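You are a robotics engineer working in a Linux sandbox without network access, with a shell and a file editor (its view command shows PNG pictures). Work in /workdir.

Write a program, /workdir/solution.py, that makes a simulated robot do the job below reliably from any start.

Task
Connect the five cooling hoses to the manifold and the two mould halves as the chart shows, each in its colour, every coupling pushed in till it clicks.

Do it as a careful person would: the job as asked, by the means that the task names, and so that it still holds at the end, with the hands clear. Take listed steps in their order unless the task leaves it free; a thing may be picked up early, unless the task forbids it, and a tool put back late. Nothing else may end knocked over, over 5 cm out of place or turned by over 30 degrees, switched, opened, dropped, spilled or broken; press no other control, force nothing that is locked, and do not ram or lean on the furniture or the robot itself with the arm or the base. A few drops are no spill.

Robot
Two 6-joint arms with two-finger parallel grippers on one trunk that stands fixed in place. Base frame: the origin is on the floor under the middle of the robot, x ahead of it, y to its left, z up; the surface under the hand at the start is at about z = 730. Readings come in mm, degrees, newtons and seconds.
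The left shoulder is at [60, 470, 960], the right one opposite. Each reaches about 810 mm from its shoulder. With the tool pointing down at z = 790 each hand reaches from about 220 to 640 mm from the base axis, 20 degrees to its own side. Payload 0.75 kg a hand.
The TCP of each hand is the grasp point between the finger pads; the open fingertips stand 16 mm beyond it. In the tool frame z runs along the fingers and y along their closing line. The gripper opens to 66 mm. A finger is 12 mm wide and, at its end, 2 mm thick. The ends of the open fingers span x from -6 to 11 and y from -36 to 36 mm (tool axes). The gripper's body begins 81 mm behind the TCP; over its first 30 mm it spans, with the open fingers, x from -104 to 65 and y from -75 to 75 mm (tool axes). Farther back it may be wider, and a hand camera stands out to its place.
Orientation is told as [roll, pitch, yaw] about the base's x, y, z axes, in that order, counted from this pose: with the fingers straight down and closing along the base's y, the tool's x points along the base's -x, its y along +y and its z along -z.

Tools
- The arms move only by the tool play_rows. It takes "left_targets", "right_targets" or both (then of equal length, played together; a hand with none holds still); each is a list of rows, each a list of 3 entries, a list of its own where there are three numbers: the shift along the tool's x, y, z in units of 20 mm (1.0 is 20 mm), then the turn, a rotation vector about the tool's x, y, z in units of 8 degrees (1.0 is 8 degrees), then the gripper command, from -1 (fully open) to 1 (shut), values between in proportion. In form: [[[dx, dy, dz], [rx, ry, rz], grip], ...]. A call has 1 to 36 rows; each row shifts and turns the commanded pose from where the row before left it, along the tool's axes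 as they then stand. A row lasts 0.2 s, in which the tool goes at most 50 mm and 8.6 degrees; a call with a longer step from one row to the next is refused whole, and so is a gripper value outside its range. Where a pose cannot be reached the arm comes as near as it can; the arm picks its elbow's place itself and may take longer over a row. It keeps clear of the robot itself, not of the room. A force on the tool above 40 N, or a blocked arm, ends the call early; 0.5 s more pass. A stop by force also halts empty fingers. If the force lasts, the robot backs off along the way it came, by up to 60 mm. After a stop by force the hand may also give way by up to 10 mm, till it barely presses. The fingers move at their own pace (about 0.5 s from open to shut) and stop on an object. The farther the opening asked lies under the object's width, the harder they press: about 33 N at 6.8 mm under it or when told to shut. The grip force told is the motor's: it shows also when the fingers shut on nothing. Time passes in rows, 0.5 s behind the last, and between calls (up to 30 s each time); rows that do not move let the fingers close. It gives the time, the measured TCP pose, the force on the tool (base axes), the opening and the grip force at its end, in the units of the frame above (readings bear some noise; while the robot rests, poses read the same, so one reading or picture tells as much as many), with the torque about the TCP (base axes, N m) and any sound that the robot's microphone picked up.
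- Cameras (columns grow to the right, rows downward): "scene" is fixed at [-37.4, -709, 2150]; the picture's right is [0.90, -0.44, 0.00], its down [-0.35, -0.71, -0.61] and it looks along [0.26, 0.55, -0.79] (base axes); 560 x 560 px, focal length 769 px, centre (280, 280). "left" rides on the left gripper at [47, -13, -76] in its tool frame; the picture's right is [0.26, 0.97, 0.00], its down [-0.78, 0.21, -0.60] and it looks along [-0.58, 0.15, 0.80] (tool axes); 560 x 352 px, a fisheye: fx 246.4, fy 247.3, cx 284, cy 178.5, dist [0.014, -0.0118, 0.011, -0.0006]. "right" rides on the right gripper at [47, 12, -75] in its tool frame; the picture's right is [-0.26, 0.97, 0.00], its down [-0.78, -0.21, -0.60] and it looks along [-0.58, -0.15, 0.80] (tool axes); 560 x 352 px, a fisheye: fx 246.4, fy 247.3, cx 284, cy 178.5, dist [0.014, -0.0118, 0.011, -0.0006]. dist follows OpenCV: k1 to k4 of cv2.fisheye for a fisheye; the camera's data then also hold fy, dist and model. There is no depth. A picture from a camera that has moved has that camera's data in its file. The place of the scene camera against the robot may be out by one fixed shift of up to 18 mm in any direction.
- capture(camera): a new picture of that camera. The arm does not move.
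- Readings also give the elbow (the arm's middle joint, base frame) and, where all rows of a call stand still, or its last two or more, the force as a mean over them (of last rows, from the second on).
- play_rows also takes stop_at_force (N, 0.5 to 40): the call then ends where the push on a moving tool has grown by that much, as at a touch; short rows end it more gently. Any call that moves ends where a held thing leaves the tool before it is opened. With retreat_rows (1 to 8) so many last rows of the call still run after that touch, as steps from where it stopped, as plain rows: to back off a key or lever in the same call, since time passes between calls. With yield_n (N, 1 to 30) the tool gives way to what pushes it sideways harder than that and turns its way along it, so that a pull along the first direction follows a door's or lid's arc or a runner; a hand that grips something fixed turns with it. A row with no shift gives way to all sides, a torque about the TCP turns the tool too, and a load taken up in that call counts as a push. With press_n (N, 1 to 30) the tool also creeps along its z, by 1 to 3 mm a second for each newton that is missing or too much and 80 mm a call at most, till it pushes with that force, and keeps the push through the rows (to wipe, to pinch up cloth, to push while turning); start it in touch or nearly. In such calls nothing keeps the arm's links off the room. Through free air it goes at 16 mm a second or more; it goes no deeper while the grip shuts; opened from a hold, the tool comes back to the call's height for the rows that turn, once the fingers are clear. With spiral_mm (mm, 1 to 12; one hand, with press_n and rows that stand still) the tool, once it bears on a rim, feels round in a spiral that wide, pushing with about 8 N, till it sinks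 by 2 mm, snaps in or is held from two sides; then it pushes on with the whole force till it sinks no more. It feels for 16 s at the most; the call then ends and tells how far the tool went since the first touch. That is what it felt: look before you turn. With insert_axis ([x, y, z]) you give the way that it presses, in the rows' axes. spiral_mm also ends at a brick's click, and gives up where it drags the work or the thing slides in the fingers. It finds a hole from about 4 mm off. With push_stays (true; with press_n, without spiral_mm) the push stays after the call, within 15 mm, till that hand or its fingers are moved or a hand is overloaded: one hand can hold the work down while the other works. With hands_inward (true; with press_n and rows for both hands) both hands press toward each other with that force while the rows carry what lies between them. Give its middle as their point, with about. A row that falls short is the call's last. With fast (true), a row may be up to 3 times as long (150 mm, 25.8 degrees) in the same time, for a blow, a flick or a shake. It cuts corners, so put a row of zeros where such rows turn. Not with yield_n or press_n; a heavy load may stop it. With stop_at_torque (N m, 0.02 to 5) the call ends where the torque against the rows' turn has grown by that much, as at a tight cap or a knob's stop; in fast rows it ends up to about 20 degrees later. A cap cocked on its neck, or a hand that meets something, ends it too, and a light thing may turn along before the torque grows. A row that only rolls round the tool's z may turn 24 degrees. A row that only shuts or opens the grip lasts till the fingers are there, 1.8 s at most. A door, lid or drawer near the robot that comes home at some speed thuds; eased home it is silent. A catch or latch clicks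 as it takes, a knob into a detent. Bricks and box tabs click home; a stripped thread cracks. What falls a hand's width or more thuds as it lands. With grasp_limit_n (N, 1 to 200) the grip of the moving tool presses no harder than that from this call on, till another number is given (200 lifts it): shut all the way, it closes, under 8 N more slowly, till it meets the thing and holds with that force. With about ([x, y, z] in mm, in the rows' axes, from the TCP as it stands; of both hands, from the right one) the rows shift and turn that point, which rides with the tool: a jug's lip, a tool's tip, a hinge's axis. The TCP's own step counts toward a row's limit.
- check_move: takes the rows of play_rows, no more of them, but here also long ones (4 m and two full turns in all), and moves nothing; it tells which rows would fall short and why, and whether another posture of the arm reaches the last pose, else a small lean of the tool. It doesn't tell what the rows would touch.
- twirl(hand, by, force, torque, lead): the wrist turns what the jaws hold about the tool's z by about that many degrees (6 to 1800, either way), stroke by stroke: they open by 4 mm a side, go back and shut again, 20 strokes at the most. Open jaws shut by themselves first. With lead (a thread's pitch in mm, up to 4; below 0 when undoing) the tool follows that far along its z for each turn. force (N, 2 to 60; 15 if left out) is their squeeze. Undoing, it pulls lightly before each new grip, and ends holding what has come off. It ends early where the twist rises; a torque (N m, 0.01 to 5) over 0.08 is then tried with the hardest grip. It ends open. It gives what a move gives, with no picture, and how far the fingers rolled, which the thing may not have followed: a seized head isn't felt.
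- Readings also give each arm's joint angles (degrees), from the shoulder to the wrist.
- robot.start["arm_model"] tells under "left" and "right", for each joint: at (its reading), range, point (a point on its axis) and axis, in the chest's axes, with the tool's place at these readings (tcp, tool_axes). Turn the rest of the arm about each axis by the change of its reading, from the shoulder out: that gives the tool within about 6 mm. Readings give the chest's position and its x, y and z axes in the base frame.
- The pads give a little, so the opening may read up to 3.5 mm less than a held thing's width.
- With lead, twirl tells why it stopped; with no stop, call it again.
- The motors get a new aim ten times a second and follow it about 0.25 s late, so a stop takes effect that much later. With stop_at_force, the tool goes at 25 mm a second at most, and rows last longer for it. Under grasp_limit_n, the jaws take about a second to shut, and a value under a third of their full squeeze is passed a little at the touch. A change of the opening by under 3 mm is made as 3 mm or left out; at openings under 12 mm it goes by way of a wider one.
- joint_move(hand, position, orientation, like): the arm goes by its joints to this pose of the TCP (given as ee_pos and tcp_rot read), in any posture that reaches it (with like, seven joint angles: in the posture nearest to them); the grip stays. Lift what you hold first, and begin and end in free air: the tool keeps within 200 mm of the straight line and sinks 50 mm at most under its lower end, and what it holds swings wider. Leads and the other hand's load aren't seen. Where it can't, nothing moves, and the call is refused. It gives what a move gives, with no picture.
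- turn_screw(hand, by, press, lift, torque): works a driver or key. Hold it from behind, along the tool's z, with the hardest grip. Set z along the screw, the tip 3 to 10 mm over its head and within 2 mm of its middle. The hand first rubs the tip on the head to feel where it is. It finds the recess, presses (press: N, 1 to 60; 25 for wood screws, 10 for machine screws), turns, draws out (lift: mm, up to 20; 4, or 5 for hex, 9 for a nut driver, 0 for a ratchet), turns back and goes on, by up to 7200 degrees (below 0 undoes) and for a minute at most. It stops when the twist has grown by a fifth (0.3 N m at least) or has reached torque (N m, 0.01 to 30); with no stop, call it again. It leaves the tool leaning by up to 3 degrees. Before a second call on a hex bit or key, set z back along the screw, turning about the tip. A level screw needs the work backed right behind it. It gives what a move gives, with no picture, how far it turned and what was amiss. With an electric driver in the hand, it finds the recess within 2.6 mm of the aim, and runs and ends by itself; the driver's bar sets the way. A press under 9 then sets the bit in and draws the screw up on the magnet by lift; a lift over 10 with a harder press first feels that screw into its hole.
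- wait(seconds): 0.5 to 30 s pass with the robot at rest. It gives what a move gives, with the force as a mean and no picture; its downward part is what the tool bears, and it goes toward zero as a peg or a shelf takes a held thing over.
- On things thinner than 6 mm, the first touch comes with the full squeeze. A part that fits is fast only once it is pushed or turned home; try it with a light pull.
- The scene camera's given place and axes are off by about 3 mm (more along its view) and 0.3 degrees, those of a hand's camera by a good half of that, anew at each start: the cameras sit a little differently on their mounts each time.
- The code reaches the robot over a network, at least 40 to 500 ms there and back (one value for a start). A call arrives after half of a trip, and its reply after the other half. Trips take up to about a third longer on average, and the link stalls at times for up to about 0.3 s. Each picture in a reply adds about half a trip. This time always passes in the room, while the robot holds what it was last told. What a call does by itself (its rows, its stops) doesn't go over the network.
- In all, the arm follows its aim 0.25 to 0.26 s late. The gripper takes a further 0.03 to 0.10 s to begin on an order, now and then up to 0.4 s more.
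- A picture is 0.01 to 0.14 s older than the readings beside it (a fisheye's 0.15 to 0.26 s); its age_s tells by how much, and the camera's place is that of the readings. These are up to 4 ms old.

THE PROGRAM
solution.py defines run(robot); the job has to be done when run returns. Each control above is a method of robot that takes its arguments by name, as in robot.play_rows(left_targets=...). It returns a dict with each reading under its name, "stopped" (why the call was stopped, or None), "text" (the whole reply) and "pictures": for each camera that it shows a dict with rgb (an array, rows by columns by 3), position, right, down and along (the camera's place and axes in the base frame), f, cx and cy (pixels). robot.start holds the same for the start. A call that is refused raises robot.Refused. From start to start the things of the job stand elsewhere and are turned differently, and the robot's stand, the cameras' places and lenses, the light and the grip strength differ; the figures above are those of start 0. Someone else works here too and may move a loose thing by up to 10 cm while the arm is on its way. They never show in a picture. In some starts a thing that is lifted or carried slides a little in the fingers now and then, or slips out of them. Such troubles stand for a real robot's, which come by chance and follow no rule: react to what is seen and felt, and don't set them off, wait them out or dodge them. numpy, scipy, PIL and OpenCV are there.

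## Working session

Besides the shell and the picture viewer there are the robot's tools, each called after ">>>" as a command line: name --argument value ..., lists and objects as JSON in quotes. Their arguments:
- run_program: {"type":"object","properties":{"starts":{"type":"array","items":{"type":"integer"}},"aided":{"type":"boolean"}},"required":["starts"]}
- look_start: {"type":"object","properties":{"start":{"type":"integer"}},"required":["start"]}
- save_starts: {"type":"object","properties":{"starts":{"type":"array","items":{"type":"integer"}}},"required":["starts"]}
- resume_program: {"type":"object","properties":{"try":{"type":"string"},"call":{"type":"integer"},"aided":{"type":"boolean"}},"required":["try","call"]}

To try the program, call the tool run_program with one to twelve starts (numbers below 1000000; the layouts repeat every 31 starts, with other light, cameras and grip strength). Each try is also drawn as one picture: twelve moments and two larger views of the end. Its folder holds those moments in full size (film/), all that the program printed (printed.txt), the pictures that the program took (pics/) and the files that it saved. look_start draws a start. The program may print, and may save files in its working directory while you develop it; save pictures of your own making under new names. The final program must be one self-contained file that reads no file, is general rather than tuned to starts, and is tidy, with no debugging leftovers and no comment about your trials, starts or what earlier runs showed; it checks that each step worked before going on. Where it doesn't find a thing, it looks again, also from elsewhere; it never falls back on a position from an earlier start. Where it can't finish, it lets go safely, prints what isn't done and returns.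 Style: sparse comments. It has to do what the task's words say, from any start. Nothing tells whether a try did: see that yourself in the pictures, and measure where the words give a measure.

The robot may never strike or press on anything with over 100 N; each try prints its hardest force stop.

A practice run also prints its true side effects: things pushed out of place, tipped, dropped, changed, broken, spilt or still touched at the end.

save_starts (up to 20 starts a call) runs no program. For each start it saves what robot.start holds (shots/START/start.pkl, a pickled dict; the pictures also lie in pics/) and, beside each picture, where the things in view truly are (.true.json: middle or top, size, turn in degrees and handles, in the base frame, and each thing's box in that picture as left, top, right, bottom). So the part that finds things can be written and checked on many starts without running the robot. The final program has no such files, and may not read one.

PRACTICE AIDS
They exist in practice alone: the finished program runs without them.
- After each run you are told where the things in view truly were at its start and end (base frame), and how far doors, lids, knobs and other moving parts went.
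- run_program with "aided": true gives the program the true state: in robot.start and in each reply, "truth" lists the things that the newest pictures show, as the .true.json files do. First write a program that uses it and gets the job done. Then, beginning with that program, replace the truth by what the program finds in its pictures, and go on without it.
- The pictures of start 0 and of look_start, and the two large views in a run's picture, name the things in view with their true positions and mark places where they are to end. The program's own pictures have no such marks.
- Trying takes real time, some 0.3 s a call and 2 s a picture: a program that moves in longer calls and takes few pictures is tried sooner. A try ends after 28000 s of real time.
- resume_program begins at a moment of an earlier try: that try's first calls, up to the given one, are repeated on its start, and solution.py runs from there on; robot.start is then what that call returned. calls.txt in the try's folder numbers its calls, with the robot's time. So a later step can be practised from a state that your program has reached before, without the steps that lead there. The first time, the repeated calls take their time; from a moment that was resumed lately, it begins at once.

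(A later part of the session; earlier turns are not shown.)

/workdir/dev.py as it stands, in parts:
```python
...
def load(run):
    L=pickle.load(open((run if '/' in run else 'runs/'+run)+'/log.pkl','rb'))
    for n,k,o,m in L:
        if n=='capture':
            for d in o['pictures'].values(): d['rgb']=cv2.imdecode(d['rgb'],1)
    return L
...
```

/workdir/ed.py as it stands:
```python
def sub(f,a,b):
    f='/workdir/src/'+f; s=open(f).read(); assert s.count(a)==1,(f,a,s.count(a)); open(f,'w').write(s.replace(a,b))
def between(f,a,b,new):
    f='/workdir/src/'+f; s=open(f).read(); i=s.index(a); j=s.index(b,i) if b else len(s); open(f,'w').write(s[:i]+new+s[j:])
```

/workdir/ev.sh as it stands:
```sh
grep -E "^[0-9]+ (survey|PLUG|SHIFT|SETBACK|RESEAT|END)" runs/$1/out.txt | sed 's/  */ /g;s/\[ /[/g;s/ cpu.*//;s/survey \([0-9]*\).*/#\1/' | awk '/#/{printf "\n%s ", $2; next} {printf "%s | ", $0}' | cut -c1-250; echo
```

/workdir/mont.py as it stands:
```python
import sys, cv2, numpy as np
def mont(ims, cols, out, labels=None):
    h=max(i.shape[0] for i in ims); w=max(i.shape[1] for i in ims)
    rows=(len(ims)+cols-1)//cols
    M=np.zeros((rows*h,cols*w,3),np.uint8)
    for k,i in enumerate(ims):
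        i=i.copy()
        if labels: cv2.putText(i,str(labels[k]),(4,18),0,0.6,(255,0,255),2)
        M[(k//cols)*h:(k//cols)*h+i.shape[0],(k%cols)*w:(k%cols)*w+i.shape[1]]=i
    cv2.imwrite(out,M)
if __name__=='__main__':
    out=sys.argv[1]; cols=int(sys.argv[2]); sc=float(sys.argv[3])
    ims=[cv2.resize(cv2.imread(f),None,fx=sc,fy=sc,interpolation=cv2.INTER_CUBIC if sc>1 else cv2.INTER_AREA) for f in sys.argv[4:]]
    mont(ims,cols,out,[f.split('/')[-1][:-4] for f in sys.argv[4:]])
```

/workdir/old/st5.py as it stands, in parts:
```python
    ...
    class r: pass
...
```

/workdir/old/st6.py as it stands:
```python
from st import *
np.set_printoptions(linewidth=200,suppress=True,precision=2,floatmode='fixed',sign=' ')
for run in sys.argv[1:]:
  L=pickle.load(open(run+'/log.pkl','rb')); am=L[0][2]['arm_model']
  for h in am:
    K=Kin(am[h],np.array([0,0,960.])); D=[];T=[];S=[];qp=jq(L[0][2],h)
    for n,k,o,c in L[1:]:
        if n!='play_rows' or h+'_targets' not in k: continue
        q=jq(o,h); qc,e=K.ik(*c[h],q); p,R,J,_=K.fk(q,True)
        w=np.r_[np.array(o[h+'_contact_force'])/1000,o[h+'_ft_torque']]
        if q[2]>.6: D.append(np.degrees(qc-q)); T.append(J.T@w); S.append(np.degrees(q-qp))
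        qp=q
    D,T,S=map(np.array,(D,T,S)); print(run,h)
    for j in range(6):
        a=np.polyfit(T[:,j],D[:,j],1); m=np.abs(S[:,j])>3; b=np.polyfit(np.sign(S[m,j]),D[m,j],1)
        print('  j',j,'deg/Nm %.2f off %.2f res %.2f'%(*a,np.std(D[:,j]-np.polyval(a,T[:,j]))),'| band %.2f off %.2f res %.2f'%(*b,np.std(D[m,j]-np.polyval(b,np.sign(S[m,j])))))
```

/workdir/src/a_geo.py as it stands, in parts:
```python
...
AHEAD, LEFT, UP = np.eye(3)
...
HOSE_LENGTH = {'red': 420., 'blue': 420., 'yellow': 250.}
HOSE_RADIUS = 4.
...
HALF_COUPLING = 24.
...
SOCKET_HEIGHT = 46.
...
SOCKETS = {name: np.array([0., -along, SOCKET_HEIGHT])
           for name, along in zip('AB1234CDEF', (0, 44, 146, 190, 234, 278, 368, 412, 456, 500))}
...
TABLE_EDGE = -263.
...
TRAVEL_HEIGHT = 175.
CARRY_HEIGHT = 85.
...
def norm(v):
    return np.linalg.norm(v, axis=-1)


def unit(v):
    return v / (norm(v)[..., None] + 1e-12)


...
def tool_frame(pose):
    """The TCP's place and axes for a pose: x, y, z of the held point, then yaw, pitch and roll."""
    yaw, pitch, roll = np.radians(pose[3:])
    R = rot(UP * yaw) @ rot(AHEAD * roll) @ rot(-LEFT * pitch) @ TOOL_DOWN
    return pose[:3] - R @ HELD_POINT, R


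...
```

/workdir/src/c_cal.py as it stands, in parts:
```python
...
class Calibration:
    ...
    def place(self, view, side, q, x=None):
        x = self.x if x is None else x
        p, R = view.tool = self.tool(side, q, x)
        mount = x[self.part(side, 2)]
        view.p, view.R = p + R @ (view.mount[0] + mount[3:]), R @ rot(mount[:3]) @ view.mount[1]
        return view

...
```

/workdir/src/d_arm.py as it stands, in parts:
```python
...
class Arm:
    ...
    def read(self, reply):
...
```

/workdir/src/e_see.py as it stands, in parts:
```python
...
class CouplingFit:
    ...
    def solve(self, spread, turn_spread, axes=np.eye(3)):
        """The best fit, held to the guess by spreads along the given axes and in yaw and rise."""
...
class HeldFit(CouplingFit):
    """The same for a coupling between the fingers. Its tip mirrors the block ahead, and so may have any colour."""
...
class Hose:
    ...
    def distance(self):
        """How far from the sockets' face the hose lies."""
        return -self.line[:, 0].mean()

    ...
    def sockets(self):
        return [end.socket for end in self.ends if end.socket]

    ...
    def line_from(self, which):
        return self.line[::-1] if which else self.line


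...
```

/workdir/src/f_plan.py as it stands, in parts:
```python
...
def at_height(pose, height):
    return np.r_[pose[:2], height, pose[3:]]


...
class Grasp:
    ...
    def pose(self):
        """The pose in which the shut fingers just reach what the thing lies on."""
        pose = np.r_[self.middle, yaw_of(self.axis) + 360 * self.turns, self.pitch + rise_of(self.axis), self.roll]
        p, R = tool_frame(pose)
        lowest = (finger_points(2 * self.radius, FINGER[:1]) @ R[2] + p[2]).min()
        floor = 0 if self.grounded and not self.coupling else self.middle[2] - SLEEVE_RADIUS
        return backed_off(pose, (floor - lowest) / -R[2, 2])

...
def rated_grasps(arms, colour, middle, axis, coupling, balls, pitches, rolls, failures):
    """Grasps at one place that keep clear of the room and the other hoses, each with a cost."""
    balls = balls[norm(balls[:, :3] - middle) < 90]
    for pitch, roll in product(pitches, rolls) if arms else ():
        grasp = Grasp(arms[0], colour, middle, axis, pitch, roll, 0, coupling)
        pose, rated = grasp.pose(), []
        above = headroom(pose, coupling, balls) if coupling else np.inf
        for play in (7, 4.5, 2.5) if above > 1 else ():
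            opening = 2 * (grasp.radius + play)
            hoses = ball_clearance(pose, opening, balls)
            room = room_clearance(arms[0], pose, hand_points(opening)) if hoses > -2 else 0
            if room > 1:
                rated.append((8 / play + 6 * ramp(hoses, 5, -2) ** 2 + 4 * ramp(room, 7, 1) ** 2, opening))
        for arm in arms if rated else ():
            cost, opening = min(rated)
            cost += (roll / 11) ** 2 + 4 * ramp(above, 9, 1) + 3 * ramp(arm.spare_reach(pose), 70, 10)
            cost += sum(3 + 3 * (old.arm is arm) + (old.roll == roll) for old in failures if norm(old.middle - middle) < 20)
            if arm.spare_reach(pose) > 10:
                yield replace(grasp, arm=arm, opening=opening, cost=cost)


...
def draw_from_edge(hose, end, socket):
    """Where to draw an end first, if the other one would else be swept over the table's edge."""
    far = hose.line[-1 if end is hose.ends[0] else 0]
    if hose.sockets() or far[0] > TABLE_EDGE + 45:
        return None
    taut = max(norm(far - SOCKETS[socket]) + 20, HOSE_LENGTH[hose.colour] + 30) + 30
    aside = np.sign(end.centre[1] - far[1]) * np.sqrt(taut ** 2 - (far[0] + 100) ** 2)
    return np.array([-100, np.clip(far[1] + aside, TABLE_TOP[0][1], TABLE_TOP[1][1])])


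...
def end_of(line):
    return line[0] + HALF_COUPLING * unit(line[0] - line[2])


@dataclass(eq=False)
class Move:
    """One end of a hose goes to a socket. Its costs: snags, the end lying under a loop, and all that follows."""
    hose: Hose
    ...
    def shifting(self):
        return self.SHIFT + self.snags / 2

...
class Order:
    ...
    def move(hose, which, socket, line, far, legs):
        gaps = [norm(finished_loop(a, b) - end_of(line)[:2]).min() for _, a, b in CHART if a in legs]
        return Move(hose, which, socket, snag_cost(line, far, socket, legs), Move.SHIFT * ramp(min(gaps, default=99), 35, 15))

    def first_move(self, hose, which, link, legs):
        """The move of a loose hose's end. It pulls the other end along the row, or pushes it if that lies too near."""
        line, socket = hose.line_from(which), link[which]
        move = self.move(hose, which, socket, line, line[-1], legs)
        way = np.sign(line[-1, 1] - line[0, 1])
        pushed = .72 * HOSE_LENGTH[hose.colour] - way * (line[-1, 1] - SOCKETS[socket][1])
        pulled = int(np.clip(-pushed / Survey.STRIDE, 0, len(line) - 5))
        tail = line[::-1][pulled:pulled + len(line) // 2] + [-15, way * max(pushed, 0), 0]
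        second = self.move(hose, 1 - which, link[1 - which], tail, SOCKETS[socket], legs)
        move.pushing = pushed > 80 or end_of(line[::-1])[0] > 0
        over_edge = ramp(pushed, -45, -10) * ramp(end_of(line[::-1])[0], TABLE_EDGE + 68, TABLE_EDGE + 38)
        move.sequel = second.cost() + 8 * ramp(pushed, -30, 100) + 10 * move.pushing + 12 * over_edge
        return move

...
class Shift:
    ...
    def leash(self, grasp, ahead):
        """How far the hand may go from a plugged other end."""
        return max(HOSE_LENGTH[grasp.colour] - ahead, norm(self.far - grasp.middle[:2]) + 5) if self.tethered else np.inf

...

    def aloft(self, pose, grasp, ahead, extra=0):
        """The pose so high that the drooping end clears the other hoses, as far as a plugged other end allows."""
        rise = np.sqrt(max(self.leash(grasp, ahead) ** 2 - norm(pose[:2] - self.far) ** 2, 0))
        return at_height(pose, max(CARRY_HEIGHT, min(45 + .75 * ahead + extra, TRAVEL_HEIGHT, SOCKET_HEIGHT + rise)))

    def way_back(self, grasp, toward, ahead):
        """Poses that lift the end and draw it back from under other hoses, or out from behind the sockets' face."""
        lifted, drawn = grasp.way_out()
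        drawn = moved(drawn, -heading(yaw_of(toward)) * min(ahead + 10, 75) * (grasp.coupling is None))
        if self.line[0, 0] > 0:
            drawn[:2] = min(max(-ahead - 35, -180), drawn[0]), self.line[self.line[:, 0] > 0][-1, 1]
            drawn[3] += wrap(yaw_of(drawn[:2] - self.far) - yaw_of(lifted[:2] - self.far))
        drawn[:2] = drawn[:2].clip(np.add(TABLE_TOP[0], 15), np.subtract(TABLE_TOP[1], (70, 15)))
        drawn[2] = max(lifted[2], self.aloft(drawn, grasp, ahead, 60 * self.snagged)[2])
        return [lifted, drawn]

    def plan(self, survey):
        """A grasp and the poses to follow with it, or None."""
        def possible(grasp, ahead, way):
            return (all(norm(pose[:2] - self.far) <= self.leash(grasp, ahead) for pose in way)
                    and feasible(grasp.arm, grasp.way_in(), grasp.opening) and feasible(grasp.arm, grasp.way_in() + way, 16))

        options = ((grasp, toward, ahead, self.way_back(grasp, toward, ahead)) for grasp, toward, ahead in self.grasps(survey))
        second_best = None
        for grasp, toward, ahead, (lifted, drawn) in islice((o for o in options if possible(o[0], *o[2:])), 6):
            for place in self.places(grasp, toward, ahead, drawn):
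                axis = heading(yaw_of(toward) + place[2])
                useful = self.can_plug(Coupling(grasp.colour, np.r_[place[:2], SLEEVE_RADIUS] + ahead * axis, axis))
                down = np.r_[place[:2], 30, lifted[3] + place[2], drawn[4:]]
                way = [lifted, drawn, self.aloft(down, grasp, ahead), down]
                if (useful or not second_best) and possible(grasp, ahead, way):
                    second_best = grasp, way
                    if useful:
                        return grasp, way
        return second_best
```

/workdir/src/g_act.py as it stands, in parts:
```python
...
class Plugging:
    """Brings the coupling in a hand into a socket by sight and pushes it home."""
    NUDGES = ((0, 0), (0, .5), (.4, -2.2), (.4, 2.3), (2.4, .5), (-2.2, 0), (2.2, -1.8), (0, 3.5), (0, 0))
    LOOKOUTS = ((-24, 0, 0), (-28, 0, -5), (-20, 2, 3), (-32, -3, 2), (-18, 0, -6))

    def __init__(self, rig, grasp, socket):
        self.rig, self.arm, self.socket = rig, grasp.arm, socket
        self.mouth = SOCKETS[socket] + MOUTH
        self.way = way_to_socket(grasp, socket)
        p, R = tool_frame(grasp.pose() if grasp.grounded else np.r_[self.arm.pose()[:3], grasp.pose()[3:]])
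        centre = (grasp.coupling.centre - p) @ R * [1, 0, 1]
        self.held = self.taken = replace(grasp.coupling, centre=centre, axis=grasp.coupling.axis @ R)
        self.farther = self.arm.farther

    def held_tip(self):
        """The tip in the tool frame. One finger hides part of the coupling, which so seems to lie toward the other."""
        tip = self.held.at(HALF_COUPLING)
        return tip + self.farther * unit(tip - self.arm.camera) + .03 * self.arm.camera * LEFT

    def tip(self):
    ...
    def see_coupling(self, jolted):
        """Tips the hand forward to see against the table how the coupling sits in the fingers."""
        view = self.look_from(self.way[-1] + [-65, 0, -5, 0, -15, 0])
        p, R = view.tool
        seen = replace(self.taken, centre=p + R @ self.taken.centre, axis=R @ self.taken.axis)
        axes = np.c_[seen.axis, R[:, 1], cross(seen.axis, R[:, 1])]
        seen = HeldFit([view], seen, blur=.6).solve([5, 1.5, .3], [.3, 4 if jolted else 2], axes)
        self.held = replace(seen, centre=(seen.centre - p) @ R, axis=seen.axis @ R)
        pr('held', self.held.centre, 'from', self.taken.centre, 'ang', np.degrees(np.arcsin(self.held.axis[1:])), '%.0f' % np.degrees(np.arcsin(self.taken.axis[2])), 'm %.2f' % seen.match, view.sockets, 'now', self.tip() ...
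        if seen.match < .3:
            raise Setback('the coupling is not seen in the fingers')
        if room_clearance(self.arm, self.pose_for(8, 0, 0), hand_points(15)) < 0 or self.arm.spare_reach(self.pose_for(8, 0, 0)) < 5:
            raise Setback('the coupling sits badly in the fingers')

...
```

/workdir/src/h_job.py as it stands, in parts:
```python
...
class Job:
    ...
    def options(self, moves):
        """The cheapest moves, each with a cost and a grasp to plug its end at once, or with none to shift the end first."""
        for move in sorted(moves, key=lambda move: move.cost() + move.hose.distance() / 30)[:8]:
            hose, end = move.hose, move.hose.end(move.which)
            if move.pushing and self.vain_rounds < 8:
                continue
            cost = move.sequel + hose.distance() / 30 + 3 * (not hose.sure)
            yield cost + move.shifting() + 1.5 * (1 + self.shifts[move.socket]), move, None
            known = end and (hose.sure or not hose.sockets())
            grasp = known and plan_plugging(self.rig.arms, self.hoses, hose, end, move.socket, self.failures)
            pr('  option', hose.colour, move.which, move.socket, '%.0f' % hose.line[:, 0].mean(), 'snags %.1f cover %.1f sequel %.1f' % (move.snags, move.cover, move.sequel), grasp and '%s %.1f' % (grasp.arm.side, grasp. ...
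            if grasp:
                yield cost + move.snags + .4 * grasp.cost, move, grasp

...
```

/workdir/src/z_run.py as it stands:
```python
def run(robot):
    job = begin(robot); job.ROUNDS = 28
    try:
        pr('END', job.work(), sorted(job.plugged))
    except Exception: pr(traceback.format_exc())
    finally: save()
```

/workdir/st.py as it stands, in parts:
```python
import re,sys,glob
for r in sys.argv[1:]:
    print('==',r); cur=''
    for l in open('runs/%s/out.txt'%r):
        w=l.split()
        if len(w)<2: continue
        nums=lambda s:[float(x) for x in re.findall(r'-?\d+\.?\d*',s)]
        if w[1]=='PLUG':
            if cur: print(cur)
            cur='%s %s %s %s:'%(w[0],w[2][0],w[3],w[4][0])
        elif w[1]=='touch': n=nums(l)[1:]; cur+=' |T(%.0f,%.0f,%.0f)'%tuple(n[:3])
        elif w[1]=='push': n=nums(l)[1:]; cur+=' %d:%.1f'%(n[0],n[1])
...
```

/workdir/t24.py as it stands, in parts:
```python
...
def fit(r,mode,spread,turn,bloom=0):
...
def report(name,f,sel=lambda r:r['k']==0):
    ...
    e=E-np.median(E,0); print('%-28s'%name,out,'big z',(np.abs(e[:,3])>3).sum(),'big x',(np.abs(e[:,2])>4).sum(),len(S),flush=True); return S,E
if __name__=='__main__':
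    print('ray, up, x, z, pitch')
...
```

```bash
cd /workdir && cat st6.py | head -30; python3 st5.py 028 029 030 031 033; python3 - <<'EOF'
import pickle,numpy as np
np.set_printoptions(linewidth=220,suppress=True,precision=1)
A=pickle.load(open('/tmp/att.pkl','rb'))
for name,sel in (('yellow',lambda r:r['colour']=='yellow'),('1234',lambda r:r['socket'] in '1234'),('ABCF',lambda r:r['socket'] in 'ABCF')):
    S=[r for r in A if sel(r) and r['true'] is not None]
    z=np.array([(r['true'][0]+24*r['true'][1]-r['est']+r['near'])[2] for r in S]); ok=np.array([r['ok'] for r in S])
    print(name,len(S))
    for lo in np.arange(-4,6,1.): 
        m=(z>=lo)&(z<lo+1); print('  z %.0f..%.0f  %d/%d'%(lo,lo+1,ok[m].sum(),m.sum()),end='')
    print()
    F=[r for r in S if not r['ok']]
    x=np.array([(r['true'][0]+24*r['true'][1]-r['est'])[0]+r['push'][0][1] for r in F if r['push']]); print('  true x at miss',np.round(np.percentile(x,[10,50,90]),1))
EOF
```

```text
import pickle,numpy as np
np.set_printoptions(linewidth=220,suppress=True,precision=1)
R=[r for r in pickle.load(open('/tmp/att.pkl','rb')) if r['true']]
for r in R:
    c,ax,ax2=r['true']; r['e']=c+24*ax-(r['est']+[-1,0,-.4]); r['at']=r['touch']+r['e']+[-1,0,-.4]
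for s in 'AB1234CDEF':
  for arm in('left','right'):
    Q=[r for r in R if r['socket']==s and r['arm']==arm and r['k']==0]
    if len(Q)>2: print(s,arm,len(Q),'err',np.mean([r['e'] for r in Q],0),np.std([r['e'] for r in Q],0),'true at touch',np.mean([r['at'] for r in Q],0),np.std([r['at'] for r in Q],0),'tilt',np.mean([np.degrees(r['true'][1][1:]) for r in Q],0),np.std([np.degrees(r['true'][1][1:]) for r in Q],0),'ok %.2f'%np.mean([r['ok'] for r in Q]))
import cv2
im=np.full((700,1400,3),255,np.uint8)
for k,side in enumerate(('left','right')):
    for g in range(-6,7):
        cv2.line(im,(700*k+350+50*g,0),(700*k+350+50*g,700),(200,200,200) if g else (0,0,0)); cv2.line(im,(700*k,350+50*g),(700*k+700,350+50*g),(200,200,200) if g else (0,0,0))
    for r in R:
        if r['arm']==side: cv2.putText(im,r['socket'],(int(700*k+345-50*r['at'][1]),int(355-50*r['at'][2])),0,.5,(0,150,0) if r['ok'] else (0,0,255),2)
cv2.imwrite('v/a.png',im)
yellow 91
  z -4..-3  0/4  z -3..-2  3/5  z -2..-1  10/12  z -1..0  9/10  z 0..1  20/23  z 1..2  9/11  z 2..3  2/3  z 3..4  1/2  z 4..5  1/4  z 5..6  0/2
  true x at miss [-4.5 -4.  -3.4]
1234 164
  z -4..-3  0/3  z -3..-2  2/6  z -2..-1  9/12  z -1..0  29/32  z 0..1  29/31  z 1..2  16/21  z 2..3  14/25  z 3..4  4/13  z 4..5  1/9  z 5..6  2/5
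  true x at miss [-4.2 -3.9 -3.3]
ABCF 122
  z -4..-3  0/0  z -3..-2  0/3  z -2..-1  7/9  z -1..0  21/22  z 0..1  35/37  z 1..2  30/34  z 2..3  11/14  z 3..4  1/2  z 4..5  0/0  z 5..6  0/0
  true x at miss [-4.4 -3.8 -3.5]
```

```bash
cd /workdir && cat > t25.py <<'EOF'
exec(open('t24.py').read().split("if __name__")[0])
for sp,t in(([2,1.5,1.3],2),([1.5,1.5,1.5],2),([2,1.5,1.3],3)): S,E=report('all %s %s'%(sp,t),lambda r:fit(r,'all',sp,t))
S,E=report('all',lambda r:fit(r,'all',[2,1.5,1.3],2))
for r,e in zip(S,E):
    e=e-np.array([-4,-1,-3.7,1.3,-1.3] if r['colour']!='yellow' else [-1.4,-.7,-1.7,0,0])
    if abs(e[0])>3.2 or abs(e[3])>2.5: print(r['run'],r['call'],r['colour'],r['socket'],r['side'],'rings',r['rings'],'ok',r['ok'],e,'%.2f'%fit(r,'all',[2,1.5,1.3],2)[2])
print('later')
for sp,t in(([5,1.5,.3],2),([2,1.5,1.3],2),([4,1.5,1.3],2),([4,1.5,2.5],2),([4,1.5,2.5],4)): report('all %s %s'%(sp,t),lambda r:fit(r,'all',sp,t),lambda r:r['k']>0)
EOF
time python3 t25.py
```

```text
all [2, 1.5, 1.3] 2           | r [-4.4 -1.1 -3.9  1.6 -1.4] [1.6 0.8 1.4 1.1 1.5] | b [-3.8 -0.9 -3.7  1.3 -1.3] [1.2 0.6 1.  0.8 0.8] | y [-1.3 -0.7 -1.6 -0.3 -0.1] [1.4 0.8 1.2 1.1 1.7] big z 6 big x 4 274
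all [1.5, 1.5, 1.5] 2         | r [-4.3 -1.1 -3.8  1.7 -1.3] [1.6 0.8 1.4 1.2 1.5] | b [-3.7 -0.9 -3.6  1.3 -1.2] [1.2 0.6 1.  0.8 0.8] | y [-1.1 -0.7 -1.5 -0.3 -0. ] [1.3 0.8 1.1 1.  1.7] big z 6 big x 3 274
all [2, 1.5, 1.3] 3           | r [-4.4 -1.3 -4.1  1.5 -1.7] [1.6 0.6 1.4 1.  1.2] | b [-3.8 -1.  -3.9  1.3 -1.5] [1.2 0.6 1.  0.8 1. ] | y [-1.3 -0.8 -1.6 -0.2  0.1] [1.4 0.9 1.2 1.1 1.9] big z 4 big x 3 274
all                           | r [-4.4 -1.1 -3.9  1.6 -1.4] [1.6 0.8 1.4 1.1 1.5] | b [-3.8 -0.9 -3.7  1.3 -1.3] [1.2 0.6 1.  0.8 0.8] | y [-1.3 -0.7 -1.6 -0.3 -0.1] [1.4 0.8 1.2 1.1 1.7] big z 6 big x 4 274
028_start41 116 yellow E right rings 3 ok True [ 2.8 -1.6  1.2 -3.  -1. ] 1.00
028_start41 335 red F right rings 3 ok True [-0.7  5.3  4.1  5.  11.6] 1.05
028_start60 255 red 4 left rings 2 ok False [-6.2 -0.9 -5.8  3.1 -2.1] 0.89
030_start33 341 blue 2 left rings 1 ok True [ 4.7  1.   4.3 -1.8  2.7] 0.94
030_start33 720 red F right rings 2 ok False [ 8.2 -1.5  5.9 -5.7  2.7] 1.01
030_start44 702 red 4 left rings 1 ok False [-4.1  0.6 -3.3  2.6 -0.6] 0.89
031_start55 116 blue 1 left rings 1 ok True [ 5.  -0.7  3.6 -3.3  1.7] 0.94
033_start43 104 yellow D left rings 2 ok False [-6.1  0.5 -4.7  3.1 -4.3] 0.90
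033_start49 106 yellow D left rings 2 ok False [-3.2  1.2 -1.9  3.2  1.8] 0.94
later
all [5, 1.5, 0.3] 2           | r [-4.9 -0.9 -4.1  2.6 -1. ] [3.  1.6 2.5 2.3 2.9] | b [-3.8 -1.1 -3.8  1.3 -0.4] [1.3 1.1 0.7 1.5 1. ] | y [-7.7  0.5 -4.6  4.   3.9] [3.7 2.  1.8 3.9 3.7] big z 32 big x 9 103
all [2, 1.5, 1.3] 2           | r [-4.8 -1.  -4.1  2.5 -1.2] [2.3 1.4 2.  1.7 2.5] | b [-3.4 -1.1 -3.6  1.1 -0.5] [1.1 1.  0.6 1.2 1. ] | y [-3.   0.4 -2.3  1.8  4.9] [1.4 1.3 0.8 1.8 3.7] big z 13 big x 7 103
all [4, 1.5, 1.3] 2           | r [-4.6 -1.  -4.2  2.5 -1.1] [2.2 1.4 2.  1.7 2.6] | b [-3.8 -1.2 -3.7  1.2 -0.6] [1.  1.  0.6 1.2 1.1] | y [-3.2  0.3 -2.4  2.   4.6] [1.7 1.3 0.9 2.  3.7] big z 10 big x 7 103
all [4, 1.5, 2.5] 2           | r [-4.7 -1.  -4.   2.5 -1.2] [1.8 1.4 1.8 1.4 2.6] | b [-3.7 -1.2 -3.7  1.2 -0.7] [0.8 1.  0.7 1.  1.2] | y [-1.4  0.  -1.4  0.6  5.2] [1.  1.1 0.8 1.2 3.8] big z 5 big x 6 103
all [4, 1.5, 2.5] 4           | r [-5.1 -1.5 -4.5  2.4 -2.3] [1.9 2.  2.1 1.6 3.9] | b [-4.  -1.4 -4.1  1.4 -1.1] [0.7 0.9 0.7 0.8 1. ] | y [-1.1 -0.3 -1.3  0.2  3.2] [1.  1.1 0.9 1.2 2.8] big z 9 big x 8 103
real	2m20.917s
user	2m34.000s
sys	0m0.480s
```

```bash
cd /workdir && sh ev.sh 033_start48 | cut -c1-230 | head -50; cat tops.py | head -20; cat t4.py
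```

```text
#1 26 PLUG yellow E left [-50.2 -448.7 10.8 -91.6 21.2 14. ] 30.0 | 
#2 74 PLUG yellow D left [-138.2 -259.7 13.5 66.3 17.6 20. ] 30.0 | 197 SETBACK the coupling does not go in | 
#3 215 PLUG yellow D left [-135.6 -295.5 10.2 70. 18. 0. ] 30.0 | 
#4 264 PLUG blue C left [-231.9 -340.3 8.8 -99.9 20.2 0. ] 30.0 | 
#5 309 PLUG blue 2 left [-237.2 -30.8 8.2 94.6 20.7 0. ] 30.0 | 
#6 366 PLUG red F left [-159.1 -412.3 10.5 -80.6 20. 7. ] 30.0 | 
#7 413 SHIFT red 4 left False [-180.1 -294.3 15.6 97.2 -5.6 13. ] 22.0 by [-159.1 -361.8 175. 97.2] 168 to [-120. -295. 30. 82.2] | 
#8 443 PLUG red 4 left [-107.1 -142.2 11.7 69.3 5.8 0. ] 30.0 | 
#9 527 PLUG red B left [-113.3 -46.4 8.6 67.5 20.9 0. ] 30.0 | 
#10 572 SHIFT red 3 left False [-233.1 -54.2 20.8 -176.8 4. 0. ] 22.0 by [-154.4 -49.7 175. -176.8] 175 to [-105. -145. 30. -116.8] | 
#11 606 SHIFT red 3 left False [-221.1 -103.3 30.3 -163. 2. 0. ] 22.0 by [-147.6 -80.8 175. -163. ] 175 to [-105. -145. 30. -118.] | 
#12 638 SHIFT red 3 left False [-201.1 -98.8 42.2 -158.2 10. 0. ] 22.0 by [-122.6 -67.4 175. -158.2] 175 to [-120. -130. 30. -113.2] | 
#13 678 SHIFT red 3 left False [-182.8 -91.8 51.2 -150.5 2. 0. ] 22.0 by [-115.8 -54. 175. -150.5] 174 to [-75. -130. 30. -120.5] | 
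#14 709 SHIFT red 3 left False [-157.7 -90. 64.3 -138.7 12.1 0. ] 22.0 by [-92.7 -32.9 168. -138.7] 143 to [-120. -85. 30. -108.7] | 
#15 742 SHIFT red 3 left False [-141.2 -72.3 71.4 -131.5 22. 0. ] 22.0 by [-77.8 -0.7 142.7 -131.5] 145 to [-75. -85. 30. -116.5] | 
#16 
#17 
#18 
#19 
#20 830 SHIFT blue A right False [-103.1 -595.7 209.7 158.6 -69. 0. ] 22.0 by [-220.7 -549.6 229.4 158.6] 108 to [-225. -460. 30. 143.6] | 833 SETBACK it is not where it was | 
#21 
#22 
#23 
#24 890 SHIFT blue A right False [-80.5 -605.5 96.2 145.9 26.2 0. ] 22.0 by [-70. -645. 145.5 145.9] 85 to [-120. -595. 30. 145.9] | 893 SETBACK it is not where it was | 
#25 
#26 
#27 940 END False ['2', '4', 'B', 'C', 'D', 'E', 'F'] | 

import sys,cv2
from mont import mont
r=sys.argv[1]; ks=[int(a) for a in sys.argv[2:]]
mont([cv2.resize(cv2.imread('runs/%s/top%02d.png'%(r,k)),None,fx=.55,fy=.55,interpolation=cv2.INTER_AREA) for k in ks],3,'v/a.png',ks)
# offline planning: t4.py run:surveytag ...
exec(open('t5.py').read().split("if __name__")[0])
def tag(n): return ''
def show(j): pass
class Done(Exception): pass
def pick(rig,g): raise Done
_L={}
def mkjob(run,tg):
    if run not in _L: _L.clear(); _L[run]=rawlog(run)
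    L=_L[run]; idx=[i for i,e in enumerate(L) if e[0]=='capture' and e[3]['tag']=='survey_'+tg][:8]
    class R: start=L[0][2]
    job=Job(R); vars(job.rig.calibration).update(L[min(idx[-1]+1,len(L)-1)][3]['cal'])
    job.plugged|=L[idx[0]][3]['job']['plugged']; job.vain_rounds=L[idx[0]][3]['job']['vain_rounds']
    job.survey=Survey([view_at(L,i) for i in idx]); job.hoses=[h for c in COLOURS for h in job.survey.hoses(c,job.plugged,[])]
    for h in job.hoses:
        if len(h.sockets())<2: pr('  ', h.colour, h.sure, *['%s %.0f m%.2f' % (e.socket or e.centre, yaw_of(e.axis), e.match) for e in h.ends], h.line[-1] if len(h.ends) < 2 else '')
    return job
if __name__=='__main__':
  ims=[]
  for a in sys.argv[1:]:
    print('==',a); job=mkjob(*a.split(':')); t=time.time()
    try: print(job.step())
    except Done: pass
    print('time %.1f'%(time.time()-t)); ims.append(cv2.resize(topview(job.survey,job.hoses),None,fx=.6,fy=.6,interpolation=cv2.INTER_AREA))
  mont(ims,3,'v/a.png',sys.argv[1:])
```

```bash
cd /workdir && python3 tops.py 033_start48 1 4 5 6 7 8 9 10 11; grep -n -A12 "survey 9 \|survey 4 " runs/033_start48/out.txt | cut -c1-200
```

```text
149:264 survey 4 {'red': [9, 139, 197], 'blue': [0, 93, 130]} cpu 71
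150-264    red True [-86.8 -47.5   9.1] 74 m1.06 [-241.5 -486.1   10.1] -116 m1.06 
151-264    red True [-137.9   42.3    8.4] 73 m1.06 [-158.4 -416.5    9.5] -81 m1.06 
152-264    blue True [-191.9 -580.1   10.7] -91 m1.06 [-190.2 -114.7   10. ] 86 m0.90 
153-264    blue True [-232.5 -344.2    9.1] -100 m1.06 [-178.4  117.4    6.8] 86 m1.06 
154-264    seated D [-11.8   1.9  -0.7] 1.04 E [-11.4   0.4  -0.2] 1.05
155-264   option red 1 F -158 snags 0.0 cover 0.0 sequel 15.1 None
156-264   option blue 0 C -201 snags 0.0 cover 0.0 sequel 15.3 left 1.8
157-264   option blue 1 2 -192 snags 0.0 cover 0.0 sequel 17.6 left 9.0
158-264   option red 0 B -171 snags 0.0 cover 0.0 sequel 18.4 left 1.2
159-264   option blue 1 A -192 snags 0.0 cover 0.0 sequel 18.0 left 9.3
160-264   option red 1 F -171 snags 0.0 cover 6.0 sequel 13.2 left 11.6
161-264   option red 0 B -158 snags 0.0 cover 0.0 sequel 24.3 left 1.2
--
318:527 survey 9 {'red': [4, 193, 194], 'blue': [0, 185, 186]} cpu 123
319-527    red True [-111.8  -42.8    8.9] 68 m1.06 [-277.6 -477.3   -2.6] -110 m1.06 
320-527    blue True [-236.8 -110.6    8.4] 90 m1.06 [-241.5 -575.9   10.4] -93 m1.06 
321-527    seated 2 [-12.1   0.5  -0.7] 0.71 C [-12.1   1.3   0.1] 1.05 4 [-12.1  -0.2  -1.1] 0.63 F [-11.9   0.7  -1.3] 1.05 D [-12.9   2.2  -0.8] 1.05 E [-11.4   0.4  -0.8] 1.05
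322-527   option red 0 B -195 snags 0.0 cover 0.0 sequel 3.0 left 1.2
323-527 PLUG red B left [-113.3  -46.4    8.6   67.5   20.9    0. ] 30.0 cpu 124
324-530 hover [-110.6  -41.3    7.5] [ 1.1  1.5 -1.4] 68 1 m 1.06 TRUE [ 3.9 -0.9  0.1] tilt 90
325-532 hover [-110.7  -41.     6.9] [-0.1  0.3 -0.6] 68 0 m 1.06 TRUE [ 3.9 -1.2  0.7] tilt 90
326-536 down 5.0 [-0.7 -1.6  4.8  0.1  0.3  0.4] [-3.8  1.5  2.7]
327-537 down 2.0 [-0.5 -1.   1.8  0.5  0.1  0.1] [-1.1 -0.5  1.4]
328-538 down -1.0 [-0.2 -0.4 -0.4  0.3  0.1  0.2] [-2.  -1.5  7.5]
329-539 down -4.0 [ 0.3 -0.3 -0.6  0.2  0.2  0.1] [-4.8 -2.8 14.8]
330-541 shut 14.4 [ 1.7 -0.8 -0.4  0.3  0.3 -0.3] [ 0.4 -0.9  5.6]
```

View /workdir/v/a.png

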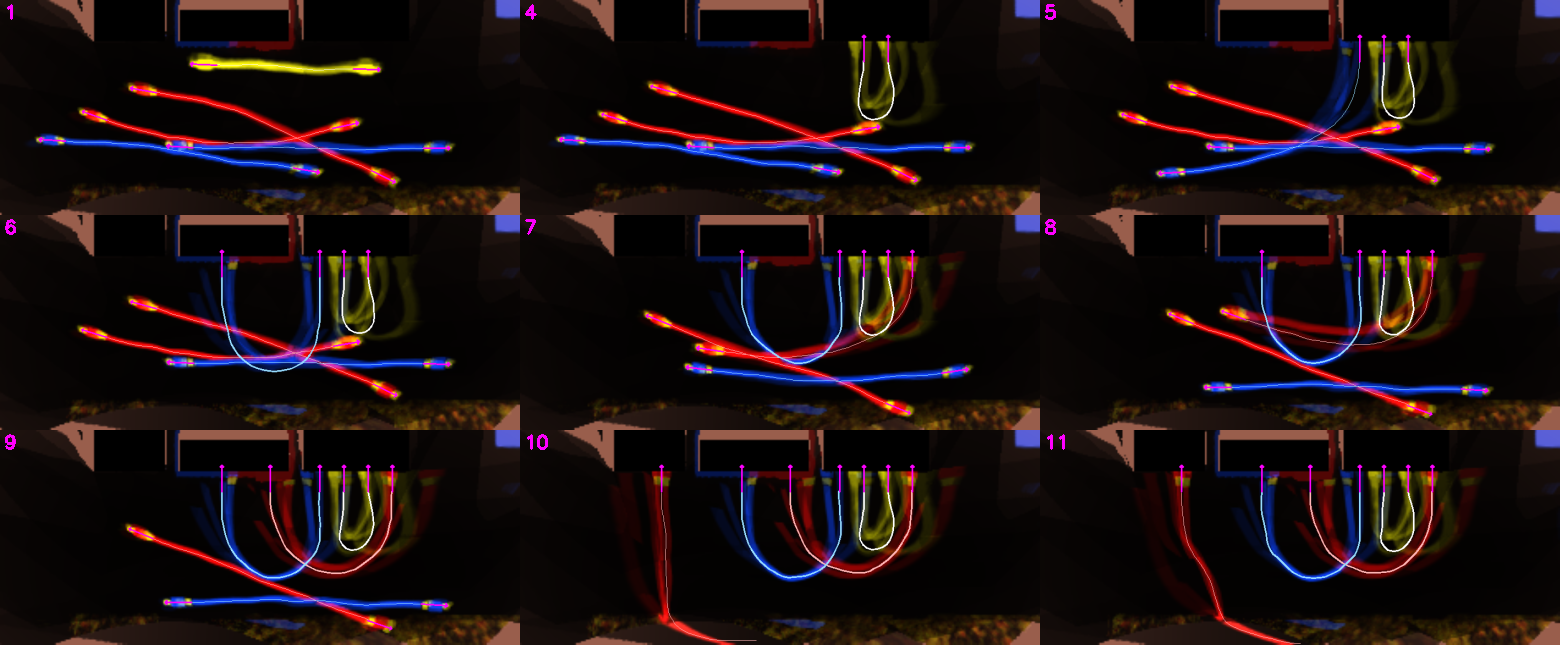

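```bash
cd /workdir && cp -r src old/src_0810 && cat > e1.py <<'EOF'
exec(open('/workdir/ed.py').read())
sub('g_act.py',"p, R = tool_frame(grasp.pose() if grasp.grounded else np.r_[self.arm.pose()[:3], grasp.pose()[3:]])","p, R = tool_frame(np.r_[self.arm.pose()[:3], grasp.pose()[3:]])")
sub('g_act.py',"""        seen = HeldFit([view], seen, blur=.6).solve([5, 1.5, .3], [.3, 4 if jolted else 2], axes)
""","""        loose = 2 if jolted else 1
        seen = HeldFit([view], seen, blur=.6).solve([2 * loose, 1.5, 1.4 * loose], [.3, 2.5 * loose], axes)
""")
sub('g_act.py',"""        return tip + self.farther * unit(tip - self.arm.camera) + .03 * self.arm.camera * LEFT
""","""        return tip + (self.farther + self.SEEMS_NEARER[self.held.colour]) * unit(tip - self.arm.camera) + .03 * self.arm.camera * LEFT
""")
sub('g_act.py',"""(-32, -3, 2), (-18, 0, -6))
""","""(-32, -3, 2), (-18, 0, -6))
    # A bright sleeve blooms in the picture, and a dark one loses its rim.
    SEEMS_NEARER = {'red': -1.2, 'blue': -1., 'yellow': 1.4}
""")
sub('f_plan.py',"""    if hose.sockets() or far[0] > TABLE_EDGE + 45:
        return None
    taut = max(norm(far - SOCKETS[socket]) + 20, HOSE_LENGTH[hose.colour] + 30) + 30
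""","""    pulled = max(norm(far - SOCKETS[socket]) + 20 - HOSE_LENGTH[hose.colour], 0)
    if hose.sockets() or far[0] - .4 * pulled > TABLE_EDGE + 45:
        return None
    taut = HOSE_LENGTH[hose.colour] + max(pulled, 30) + 30
""")
sub('f_plan.py',"""    return line[0] + HALF_COUPLING * unit(line[0] - line[2])
""","""    return line[0] + HALF_COUPLING * unit(line[0] - line[2])


def overhangs(line):
    return end_of(line)[0] < TABLE_EDGE + 5
""")
sub('f_plan.py',"move.pushing = pushed > 80 or end_of(line[::-1])[0] > 0","move.pushing = pushed > 80 or end_of(line[::-1])[0] > 0 or overhangs(line[::-1])")
sub('h_job.py',"""            if move.pushing and self.vain_rounds < 8:
                continue
            cost = move.sequel + hose.distance() / 30 + 3 * (not hose.sure)
            yield cost + move.shifting() + 1.5 * (1 + self.shifts[move.socket]), move, None
            known = end and (hose.sure or not hose.sockets())
            grasp = known and""","""            allowed = not move.pushing or self.vain_rounds >= 8
            cost = move.sequel + hose.distance() / 30 + 3 * (not hose.sure)
            if allowed or overhangs(hose.line_from(move.which)):
                yield cost + move.shifting() + 1.5 * (1 + self.shifts[move.socket]), move, None
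            known = end and (hose.sure or not hose.sockets())
            grasp = allowed and known and""")
between('f_plan.py',"    def aloft(self","    def way_back(self",'''    def aloft(self, pose, grasp, toward, ahead, extra=0):
        """The pose so high that the drooping end clears the other hoses, and tipped up if it hangs over the table's edge."""
        hanging = overhangs(self.line)
        rise = np.sqrt(max((self.leash(grasp, ahead) - 12 * hanging) ** 2 - norm(pose[:2] - self.far) ** 2, 0))
        height = max(CARRY_HEIGHT, min(45 + .75 * ahead + extra, TRAVEL_HEIGHT + 60 * hanging, SOCKET_HEIGHT + rise))
        return np.r_[pose[:2], height, pose[3], pose[4] + hanging * min(ahead / 6, 35) * np.sign(grasp.axis @ toward), pose[5]]

''')
sub('f_plan.py',"""        drawn[2] = max(lifted[2], self.aloft(drawn, grasp, ahead, 60 * self.snagged)[2])
        return [lifted, drawn]""","""        drawn = self.aloft(drawn, grasp, toward, ahead, 60 * self.snagged)
        return [lifted, at_height(drawn, max(lifted[2], drawn[2]))]""")
sub('f_plan.py',"""                down = np.r_[place[:2], 30, lifted[3] + place[2], drawn[4:]]
                way = [lifted, drawn, self.aloft(down, grasp, ahead), down]""","""                down = np.r_[place[:2], 30, lifted[3] + place[2], grasp.pitch, 0]
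                way = [lifted, drawn, self.aloft(down, grasp, toward, ahead), at_height(down, CARRY_HEIGHT), down]""")
EOF
cat ed.py; python3 e1.py && grep -n -A8 "def aloft" src/f_plan.py && python3 t4.py 033_start48:7 033_start48:9 033_start48:10 033_start48:11; cat res.py src/z_r2.py; sed -n '555,575p' runs/033_start48/calls.txt | cut -c1-100
```

```text
def sub(f,a,b):
    f='/workdir/src/'+f; s=open(f).read(); assert s.count(a)==1,(f,a,s.count(a)); open(f,'w').write(s.replace(a,b))
def between(f,a,b,new):
    f='/workdir/src/'+f; s=open(f).read(); i=s.index(a); j=s.index(b,i) if b else len(s); open(f,'w').write(s[:i]+new+s[j:])
362:    def aloft(self, pose, grasp, toward, ahead, extra=0):
363-        """The pose so high that the drooping end clears the other hoses, and tipped up if it hangs over the table's edge."""
364-        hanging = overhangs(self.line)
365-        rise = np.sqrt(max((self.leash(grasp, ahead) - 12 * hanging) ** 2 - norm(pose[:2] - self.far) ** 2, 0))
366-        height = max(CARRY_HEIGHT, min(45 + .75 * ahead + extra, TRAVEL_HEIGHT + 60 * hanging, SOCKET_HEIGHT + rise))
367-        return np.r_[pose[:2], height, pose[3], pose[4] + hanging * min(ahead / 6, 35) * np.sign(grasp.axis @ toward), pose[5]]
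368-
369-    def way_back(self, grasp, toward, ahead):
370-        """Poses that lift the end and draw it back from under other hoses, or out from behind the sockets' face."""
== 033_start48:7
   red True F 0 m1.00 [-168.3 -132.     8.7] 82 m1.06 
   red True [-114.9  -38.6    8.9] 67 m1.06 [-275.  -474.3    2. ] -112 m1.06 
   blue True [-207.7 -576.8   10.8] -82 m1.06 [-203.  -112.7    8.8] 82 m1.06 
  option red 1 4 -147 snags 3.3 cover 0.0 sequel 13.0 None
SHIFT red 4 left False [-180.1 -294.3   15.6   97.2   -5.6   13. ] 22.0 by [-159.1 -361.8  175.    97.2] 168 to [-120.  -295.    30.    82.2] 
time 1.0
== 033_start48:9
   red True [-111.8  -42.8    8.9] 68 m1.06 [-277.6 -477.3   -2.6] -110 m1.06 
   blue True [-236.8 -110.6    8.4] 90 m1.06 [-241.5 -575.9   10.4] -93 m1.06 
  option red 0 B -195 snags 0.0 cover 0.0 sequel 13.0 False
  option red 1 3 -195 snags 0.0 cover 0.0 sequel 21.0 False
SHIFT red 3 right True [-275.2 -474.8    1.2   70.2   13.3   26. ] 30.0 by [-240.  -494.6   85.    70.2] 85 to [-180.  -505.    30.    85.2] 
time 1.1
== 033_start48:10
   red True B 0 m1.00 [-306.  -216.    60.3]
  option red 1 3 -215 snags 0.0 cover 0.0 sequel 0.0 None
SHIFT red 3 left False [-233.1  -54.2   20.8 -176.8    4.     0. ] 22.0 by [-154.4  -49.7  194.8 -176.8] 192 to [-105.  -145.    30.  -116.8] 
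time 0.8
== 033_start48:11
   red True B 0 m1.00 [-312.  -259.9   33.1]
  option red 1 3 -210 snags 0.0 cover 0.0 sequel 0.0 None
SHIFT red 3 left False [-221.1 -103.3   30.3 -163.     2.     0. ] 22.0 by [-147.6  -80.8  191.9 -163. ] 188 to [-105. -145.   30. -118.] 
time 1.0
# usage: res.py run call experiment.py  -> solution.py that restores the rig's state at that call
exec(open('dev.py').read())
import base64,os,zlib
run,call,exp=sys.argv[1],int(sys.argv[2]),sys.argv[3]
L=load(run); st=L[0][2]
base=L[0][3].get('base',0); i=call-base
m=L[i][3]
if 'cal' in m: c=m['cal']
else:
    cal,V=views(run,i+1); c={k:getattr(cal,k) for k in ('x','P','found','seen_at','sightings')}
    for h in SIDES: m['arms'][h].update(camera=[v for v in V if v.side==h][-1].mount[0],grip=-1. if L[i][2][h+'_gripper_width']>60 else 1. if L[i][2][h+'_finger_force']>20 else 1-L[i][2][h+'_gripper_width']/33)
last=[e[2] for e in L[:i+1] if e[0]!='capture'][-1]
start={**{k:v for k,v in last.items() if k not in('pictures','truth')},'arm_model':st['arm_model'],'chest position':st['chest position']}
S=dict(start=start,cal=c,arms=m['arms'],base=call,job=m.get('job'))
open('/tmp/exp.py','w').write('RESUME = pickle.loads(__import__("zlib").decompress(__import__("base64").b64decode(%r)))\n'%base64.b64encode(zlib.compress(pickle.dumps(S)))+open(exp).read())
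os.system('sh mk.sh /tmp/exp.py')
_enter, _push = Plugging.enter, push
def half(self, across):
    global push
    if len(self.rig.plugged) in (1, 7) and not STATE.get(len(self.rig.plugged)):
        push = lambda rig, arm, pose, force: _push(rig, arm, pose, min(force, 11))
        ok = _enter(self, across); push = _push
        if ok: STATE[len(self.rig.plugged)] = 1; self.rig.clicked = True; pr('LEFT HALF IN')
        return ok
    return _enter(self, across)
Plugging.enter = half
def run(robot):
    job = begin(robot); job.ROUNDS = 20
    try:
        pr('END', job.work(), sorted(job.plugged))
    except Exception: pr(traceback.format_exc())
    finally: save()
555 894.1 s play_rows
556 896.4 s play_rows
557 898.6 s play_rows
558 899.7 s play_rows
559 900.8 s play_rows
560 903.8 s play_rows
561 907.5 s play_rows
562 907.7 s capture
563 908.0 s capture
564 910.9 s play_rows
565 911.0 s capture
566 911.3 s capture
567 914.4 s play_rows
568 914.6 s capture
569 914.9 s capture
570 917.8 s play_rows
571 917.9 s capture
572 918.2 s capture
573 931.0 s play_rows
574 933.3 s play_rows
575 933.4 s capture
```

```bash
cd /workdir && for r in runs/02[789]* runs/03*; do sh ev.sh $(basename $r) 2>/dev/null | grep -E "(PLUG|SHIFT) [a-z]+ . [a-z]+ (True |False )?\[-2(5[5-9]|[6-9])" | sed "s|^|$(basename $r) |" | cut -c1-210; done; sed -n '515,519p' runs/033_start48/calls.txt
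```

```text
027_start45 #1 26 PLUG yellow E left [-268.7 -335.8 10.3 -156.5 20.7 0. ] 30.0 | 
027_start46 #3 161 SHIFT red 1 left False [-29.9 -161.1 80.7 -51.7 18.3 0. ] 22.0 by [-199. -198.7 132.9 -51.7 0. 0. ] to [-120. -190. 30. -81.7 0. 0. ] | 
027_start46 #18 792 SHIFT red 1 right False [-263.9 -409.1 3.2 142.2 12.7 0. ] 22.0 by [-222.7 -441. 85. 142.2 20. 0. ] to [-195. -400. 30. 97.2 20. 0. ] | 
027_start46 #19 826 SHIFT red 1 right False [-270.2 -363.3 3.7 129.5 20. 0. ] 22.0 by [-232.8 -408.7 85. 129.5 20. 0. ] to [-225. -370. 30. 84.5 20. 0. ] | 829 SETBACK it is not where it was | 
027_start46 #21 878 SHIFT red 1 left False [-296.6 -393.6 11.3 -133. 42.2 0. ] 22.0 by [-240. -337.3 85. -133. 20. 0. ] to [-120. -295. 30. -148. 20. 0.] | 881 SETBACK it is not where it was | 883 END False ['1
027_start62 #1 26 SHIFT red 1 left False [-28.2 -130. 8.8 43.4 20. -13. ] 22.0 by [-239. -106.3 85. 43.4 20. 0. ] to [-165. -130. 30. 73.4 20. 0. ] | 
027_start62 #14 658 SHIFT red 1 left False [-269.2 -275.5 3. 156.8 11.1 0. ] 22.0 by [-222.6 -295.5 85. 156.8 20. 0. ] to [-195. -355. 30. 261.8 20. 0. ] | 663 SETBACK it is not where it was | 
028_start46 #3 144 SHIFT red 1 left False [-27.4 -161.7 77.9 -51.5 16.7 0. ] 22.0 by [-199. -199.2 168. -51.5 0. 0. ] 168.0 to [-120. -190. 30. -81.5 0. 0. ] | 
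029_start46 #4 158 SHIFT red 1 left False [-27.7 -161.6 79.3 -54.5 22.7 0. ] 22.0 by [-199. -207.9 168. -54.5 0. 0. ] 168.0 to [-120. -175. 30. -84.5 0. 0. ] | 
031_start59 #14 562 PLUG blue 1 left [-255.5 -332.5 10.1 -102.1 20.4 -7. ] 30.0 | 
033_start39 #1 26 PLUG yellow E left [-28.8 -290.3 12. -89.7 19.6 20. ] 30.0 | 
515 832.9 s play_rows
516 836.6 s play_rows
517 836.7 s capture
518 837.1 s capture
519 839.9 s play_rows
```

```bash
cd /workdir && cat > e1.py <<'EOF'
exec(open('/workdir/ed.py').read())
sub('f_plan.py',"""    balls = balls[norm(balls[:, :3] - middle) < 90]
    for pitch, roll in product(pitches, rolls) if arms else ():""","""    if not arms or middle[2] < HOSE_RADIUS - .5:
        return
    balls = balls[norm(balls[:, :3] - middle) < 90]
    for pitch, roll in product(pitches, rolls):""")
EOF
python3 e1.py; python3 t4.py 033_start48:9; sed 's/ROUNDS = 28/ROUNDS = 4/' src/z_run.py > src/z_4.py; python3 res.py 033_start48 560 src/z_4.py
```

```text
== 033_start48:9
   red True [-111.8  -42.8    8.9] 68 m1.06 [-277.6 -477.3   -2.6] -110 m1.06 
   blue True [-236.8 -110.6    8.4] 90 m1.06 [-241.5 -575.9   10.4] -93 m1.06 
  option red 0 B -195 snags 0.0 cover 0.0 sequel 13.0 False
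  option red 1 3 -195 snags 0.0 cover 0.0 sequel 21.0 False
SHIFT red 3 left False [-212.4 -306.6    7.6 -110.    19.1    0. ] 22.0 by [-180.6 -219.1  183.  -110. ] 183 to [-135. -340.   30. -110.] 
time 0.8
```

>>> resume_program --try "033_start48" --call 560 --aided true

```text
start 48: the program ran to its end; ended at 1075 s after 104 calls; force stops 0; side effects: ch blue1 a is still touched; picture: runs/034_start48/film.png
truly, at the start (base frame, mm): blue hose middle [306.0, 308.0, 734.0]; blue hose coupling middle [328.0, 540.0, 738.0], turned 176.0 degrees; blue hose coupling middle [275.0, 76.0, 738.0], turned -10.0 degrees; blue hose middle [315.0, 75.0, 740.0]; blue hose coupling middle [318.0, 309.0, 738.0], turned -9.0 degrees; blue hose coupling middle [315.0, -159.0, 738.0], turned -180.0 degrees; red hose middle [335.0, 236.0, 734.0]; red hose coupling middle [373.0, 464.0, 738.0], turned 161.0 degrees; red hose coupling middle [355.0, 6.0, 738.0], turned 17.0 degrees; red hose middle [354.0, 152.0, 737.0]; red hose coupling middle [419.0, 375.0, 738.0], turned 171.0 degrees; red hose coupling middle [263.0, -63.0, 738.0], turned -25.0 degrees; yellow hose middle [463.0, 116.0, 735.0]; yellow hose coupling middle [467.0, 265.0, 738.0], turned -2.0 degrees; yellow hose coupling middle [458.0, -33.0, 738.0], turned 179.0 degrees; green riser block middle [320.0, -295.0, 755.0], turned -90.0 degrees
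truly, at the end (base frame, mm): blue hose middle [380.0, 140.0, 753.0]; blue hose coupling middle [497.0, 232.0, 774.0], turned 84.0 degrees; blue hose coupling middle [497.0, 55.0, 775.0], turned 91.0 degrees; blue hose middle [148.0, -11.0, 106.0]; blue hose coupling middle [160.0, 107.0, 54.0], turned -82.0 degrees; red hose middle [383.0, 31.0, 761.0]; red hose coupling middle [497.0, 144.0, 775.0], turned 87.0 degrees; red hose coupling middle [497.0, -77.0, 775.0], turned 90.0 degrees; red hose middle [381.0, 283.0, 762.0]; red hose coupling middle [497.0, 378.0, 774.0], turned -87.0 degrees; red hose coupling middle [497.0, 188.0, 775.0], turned -92.0 degrees; yellow hose middle [414.0, -12.0, 770.0]; yellow hose coupling middle [497.0, 11.0, 775.0], turned -89.0 degrees; yellow hose coupling middle [497.0, -34.0, 775.0], turned 92.0 degrees; green riser block middle [410.0, -295.0, 755.0], turned -90.0 degrees; green riser block middle [320.0, -295.0, 755.0], turned -90.0 degrees
```

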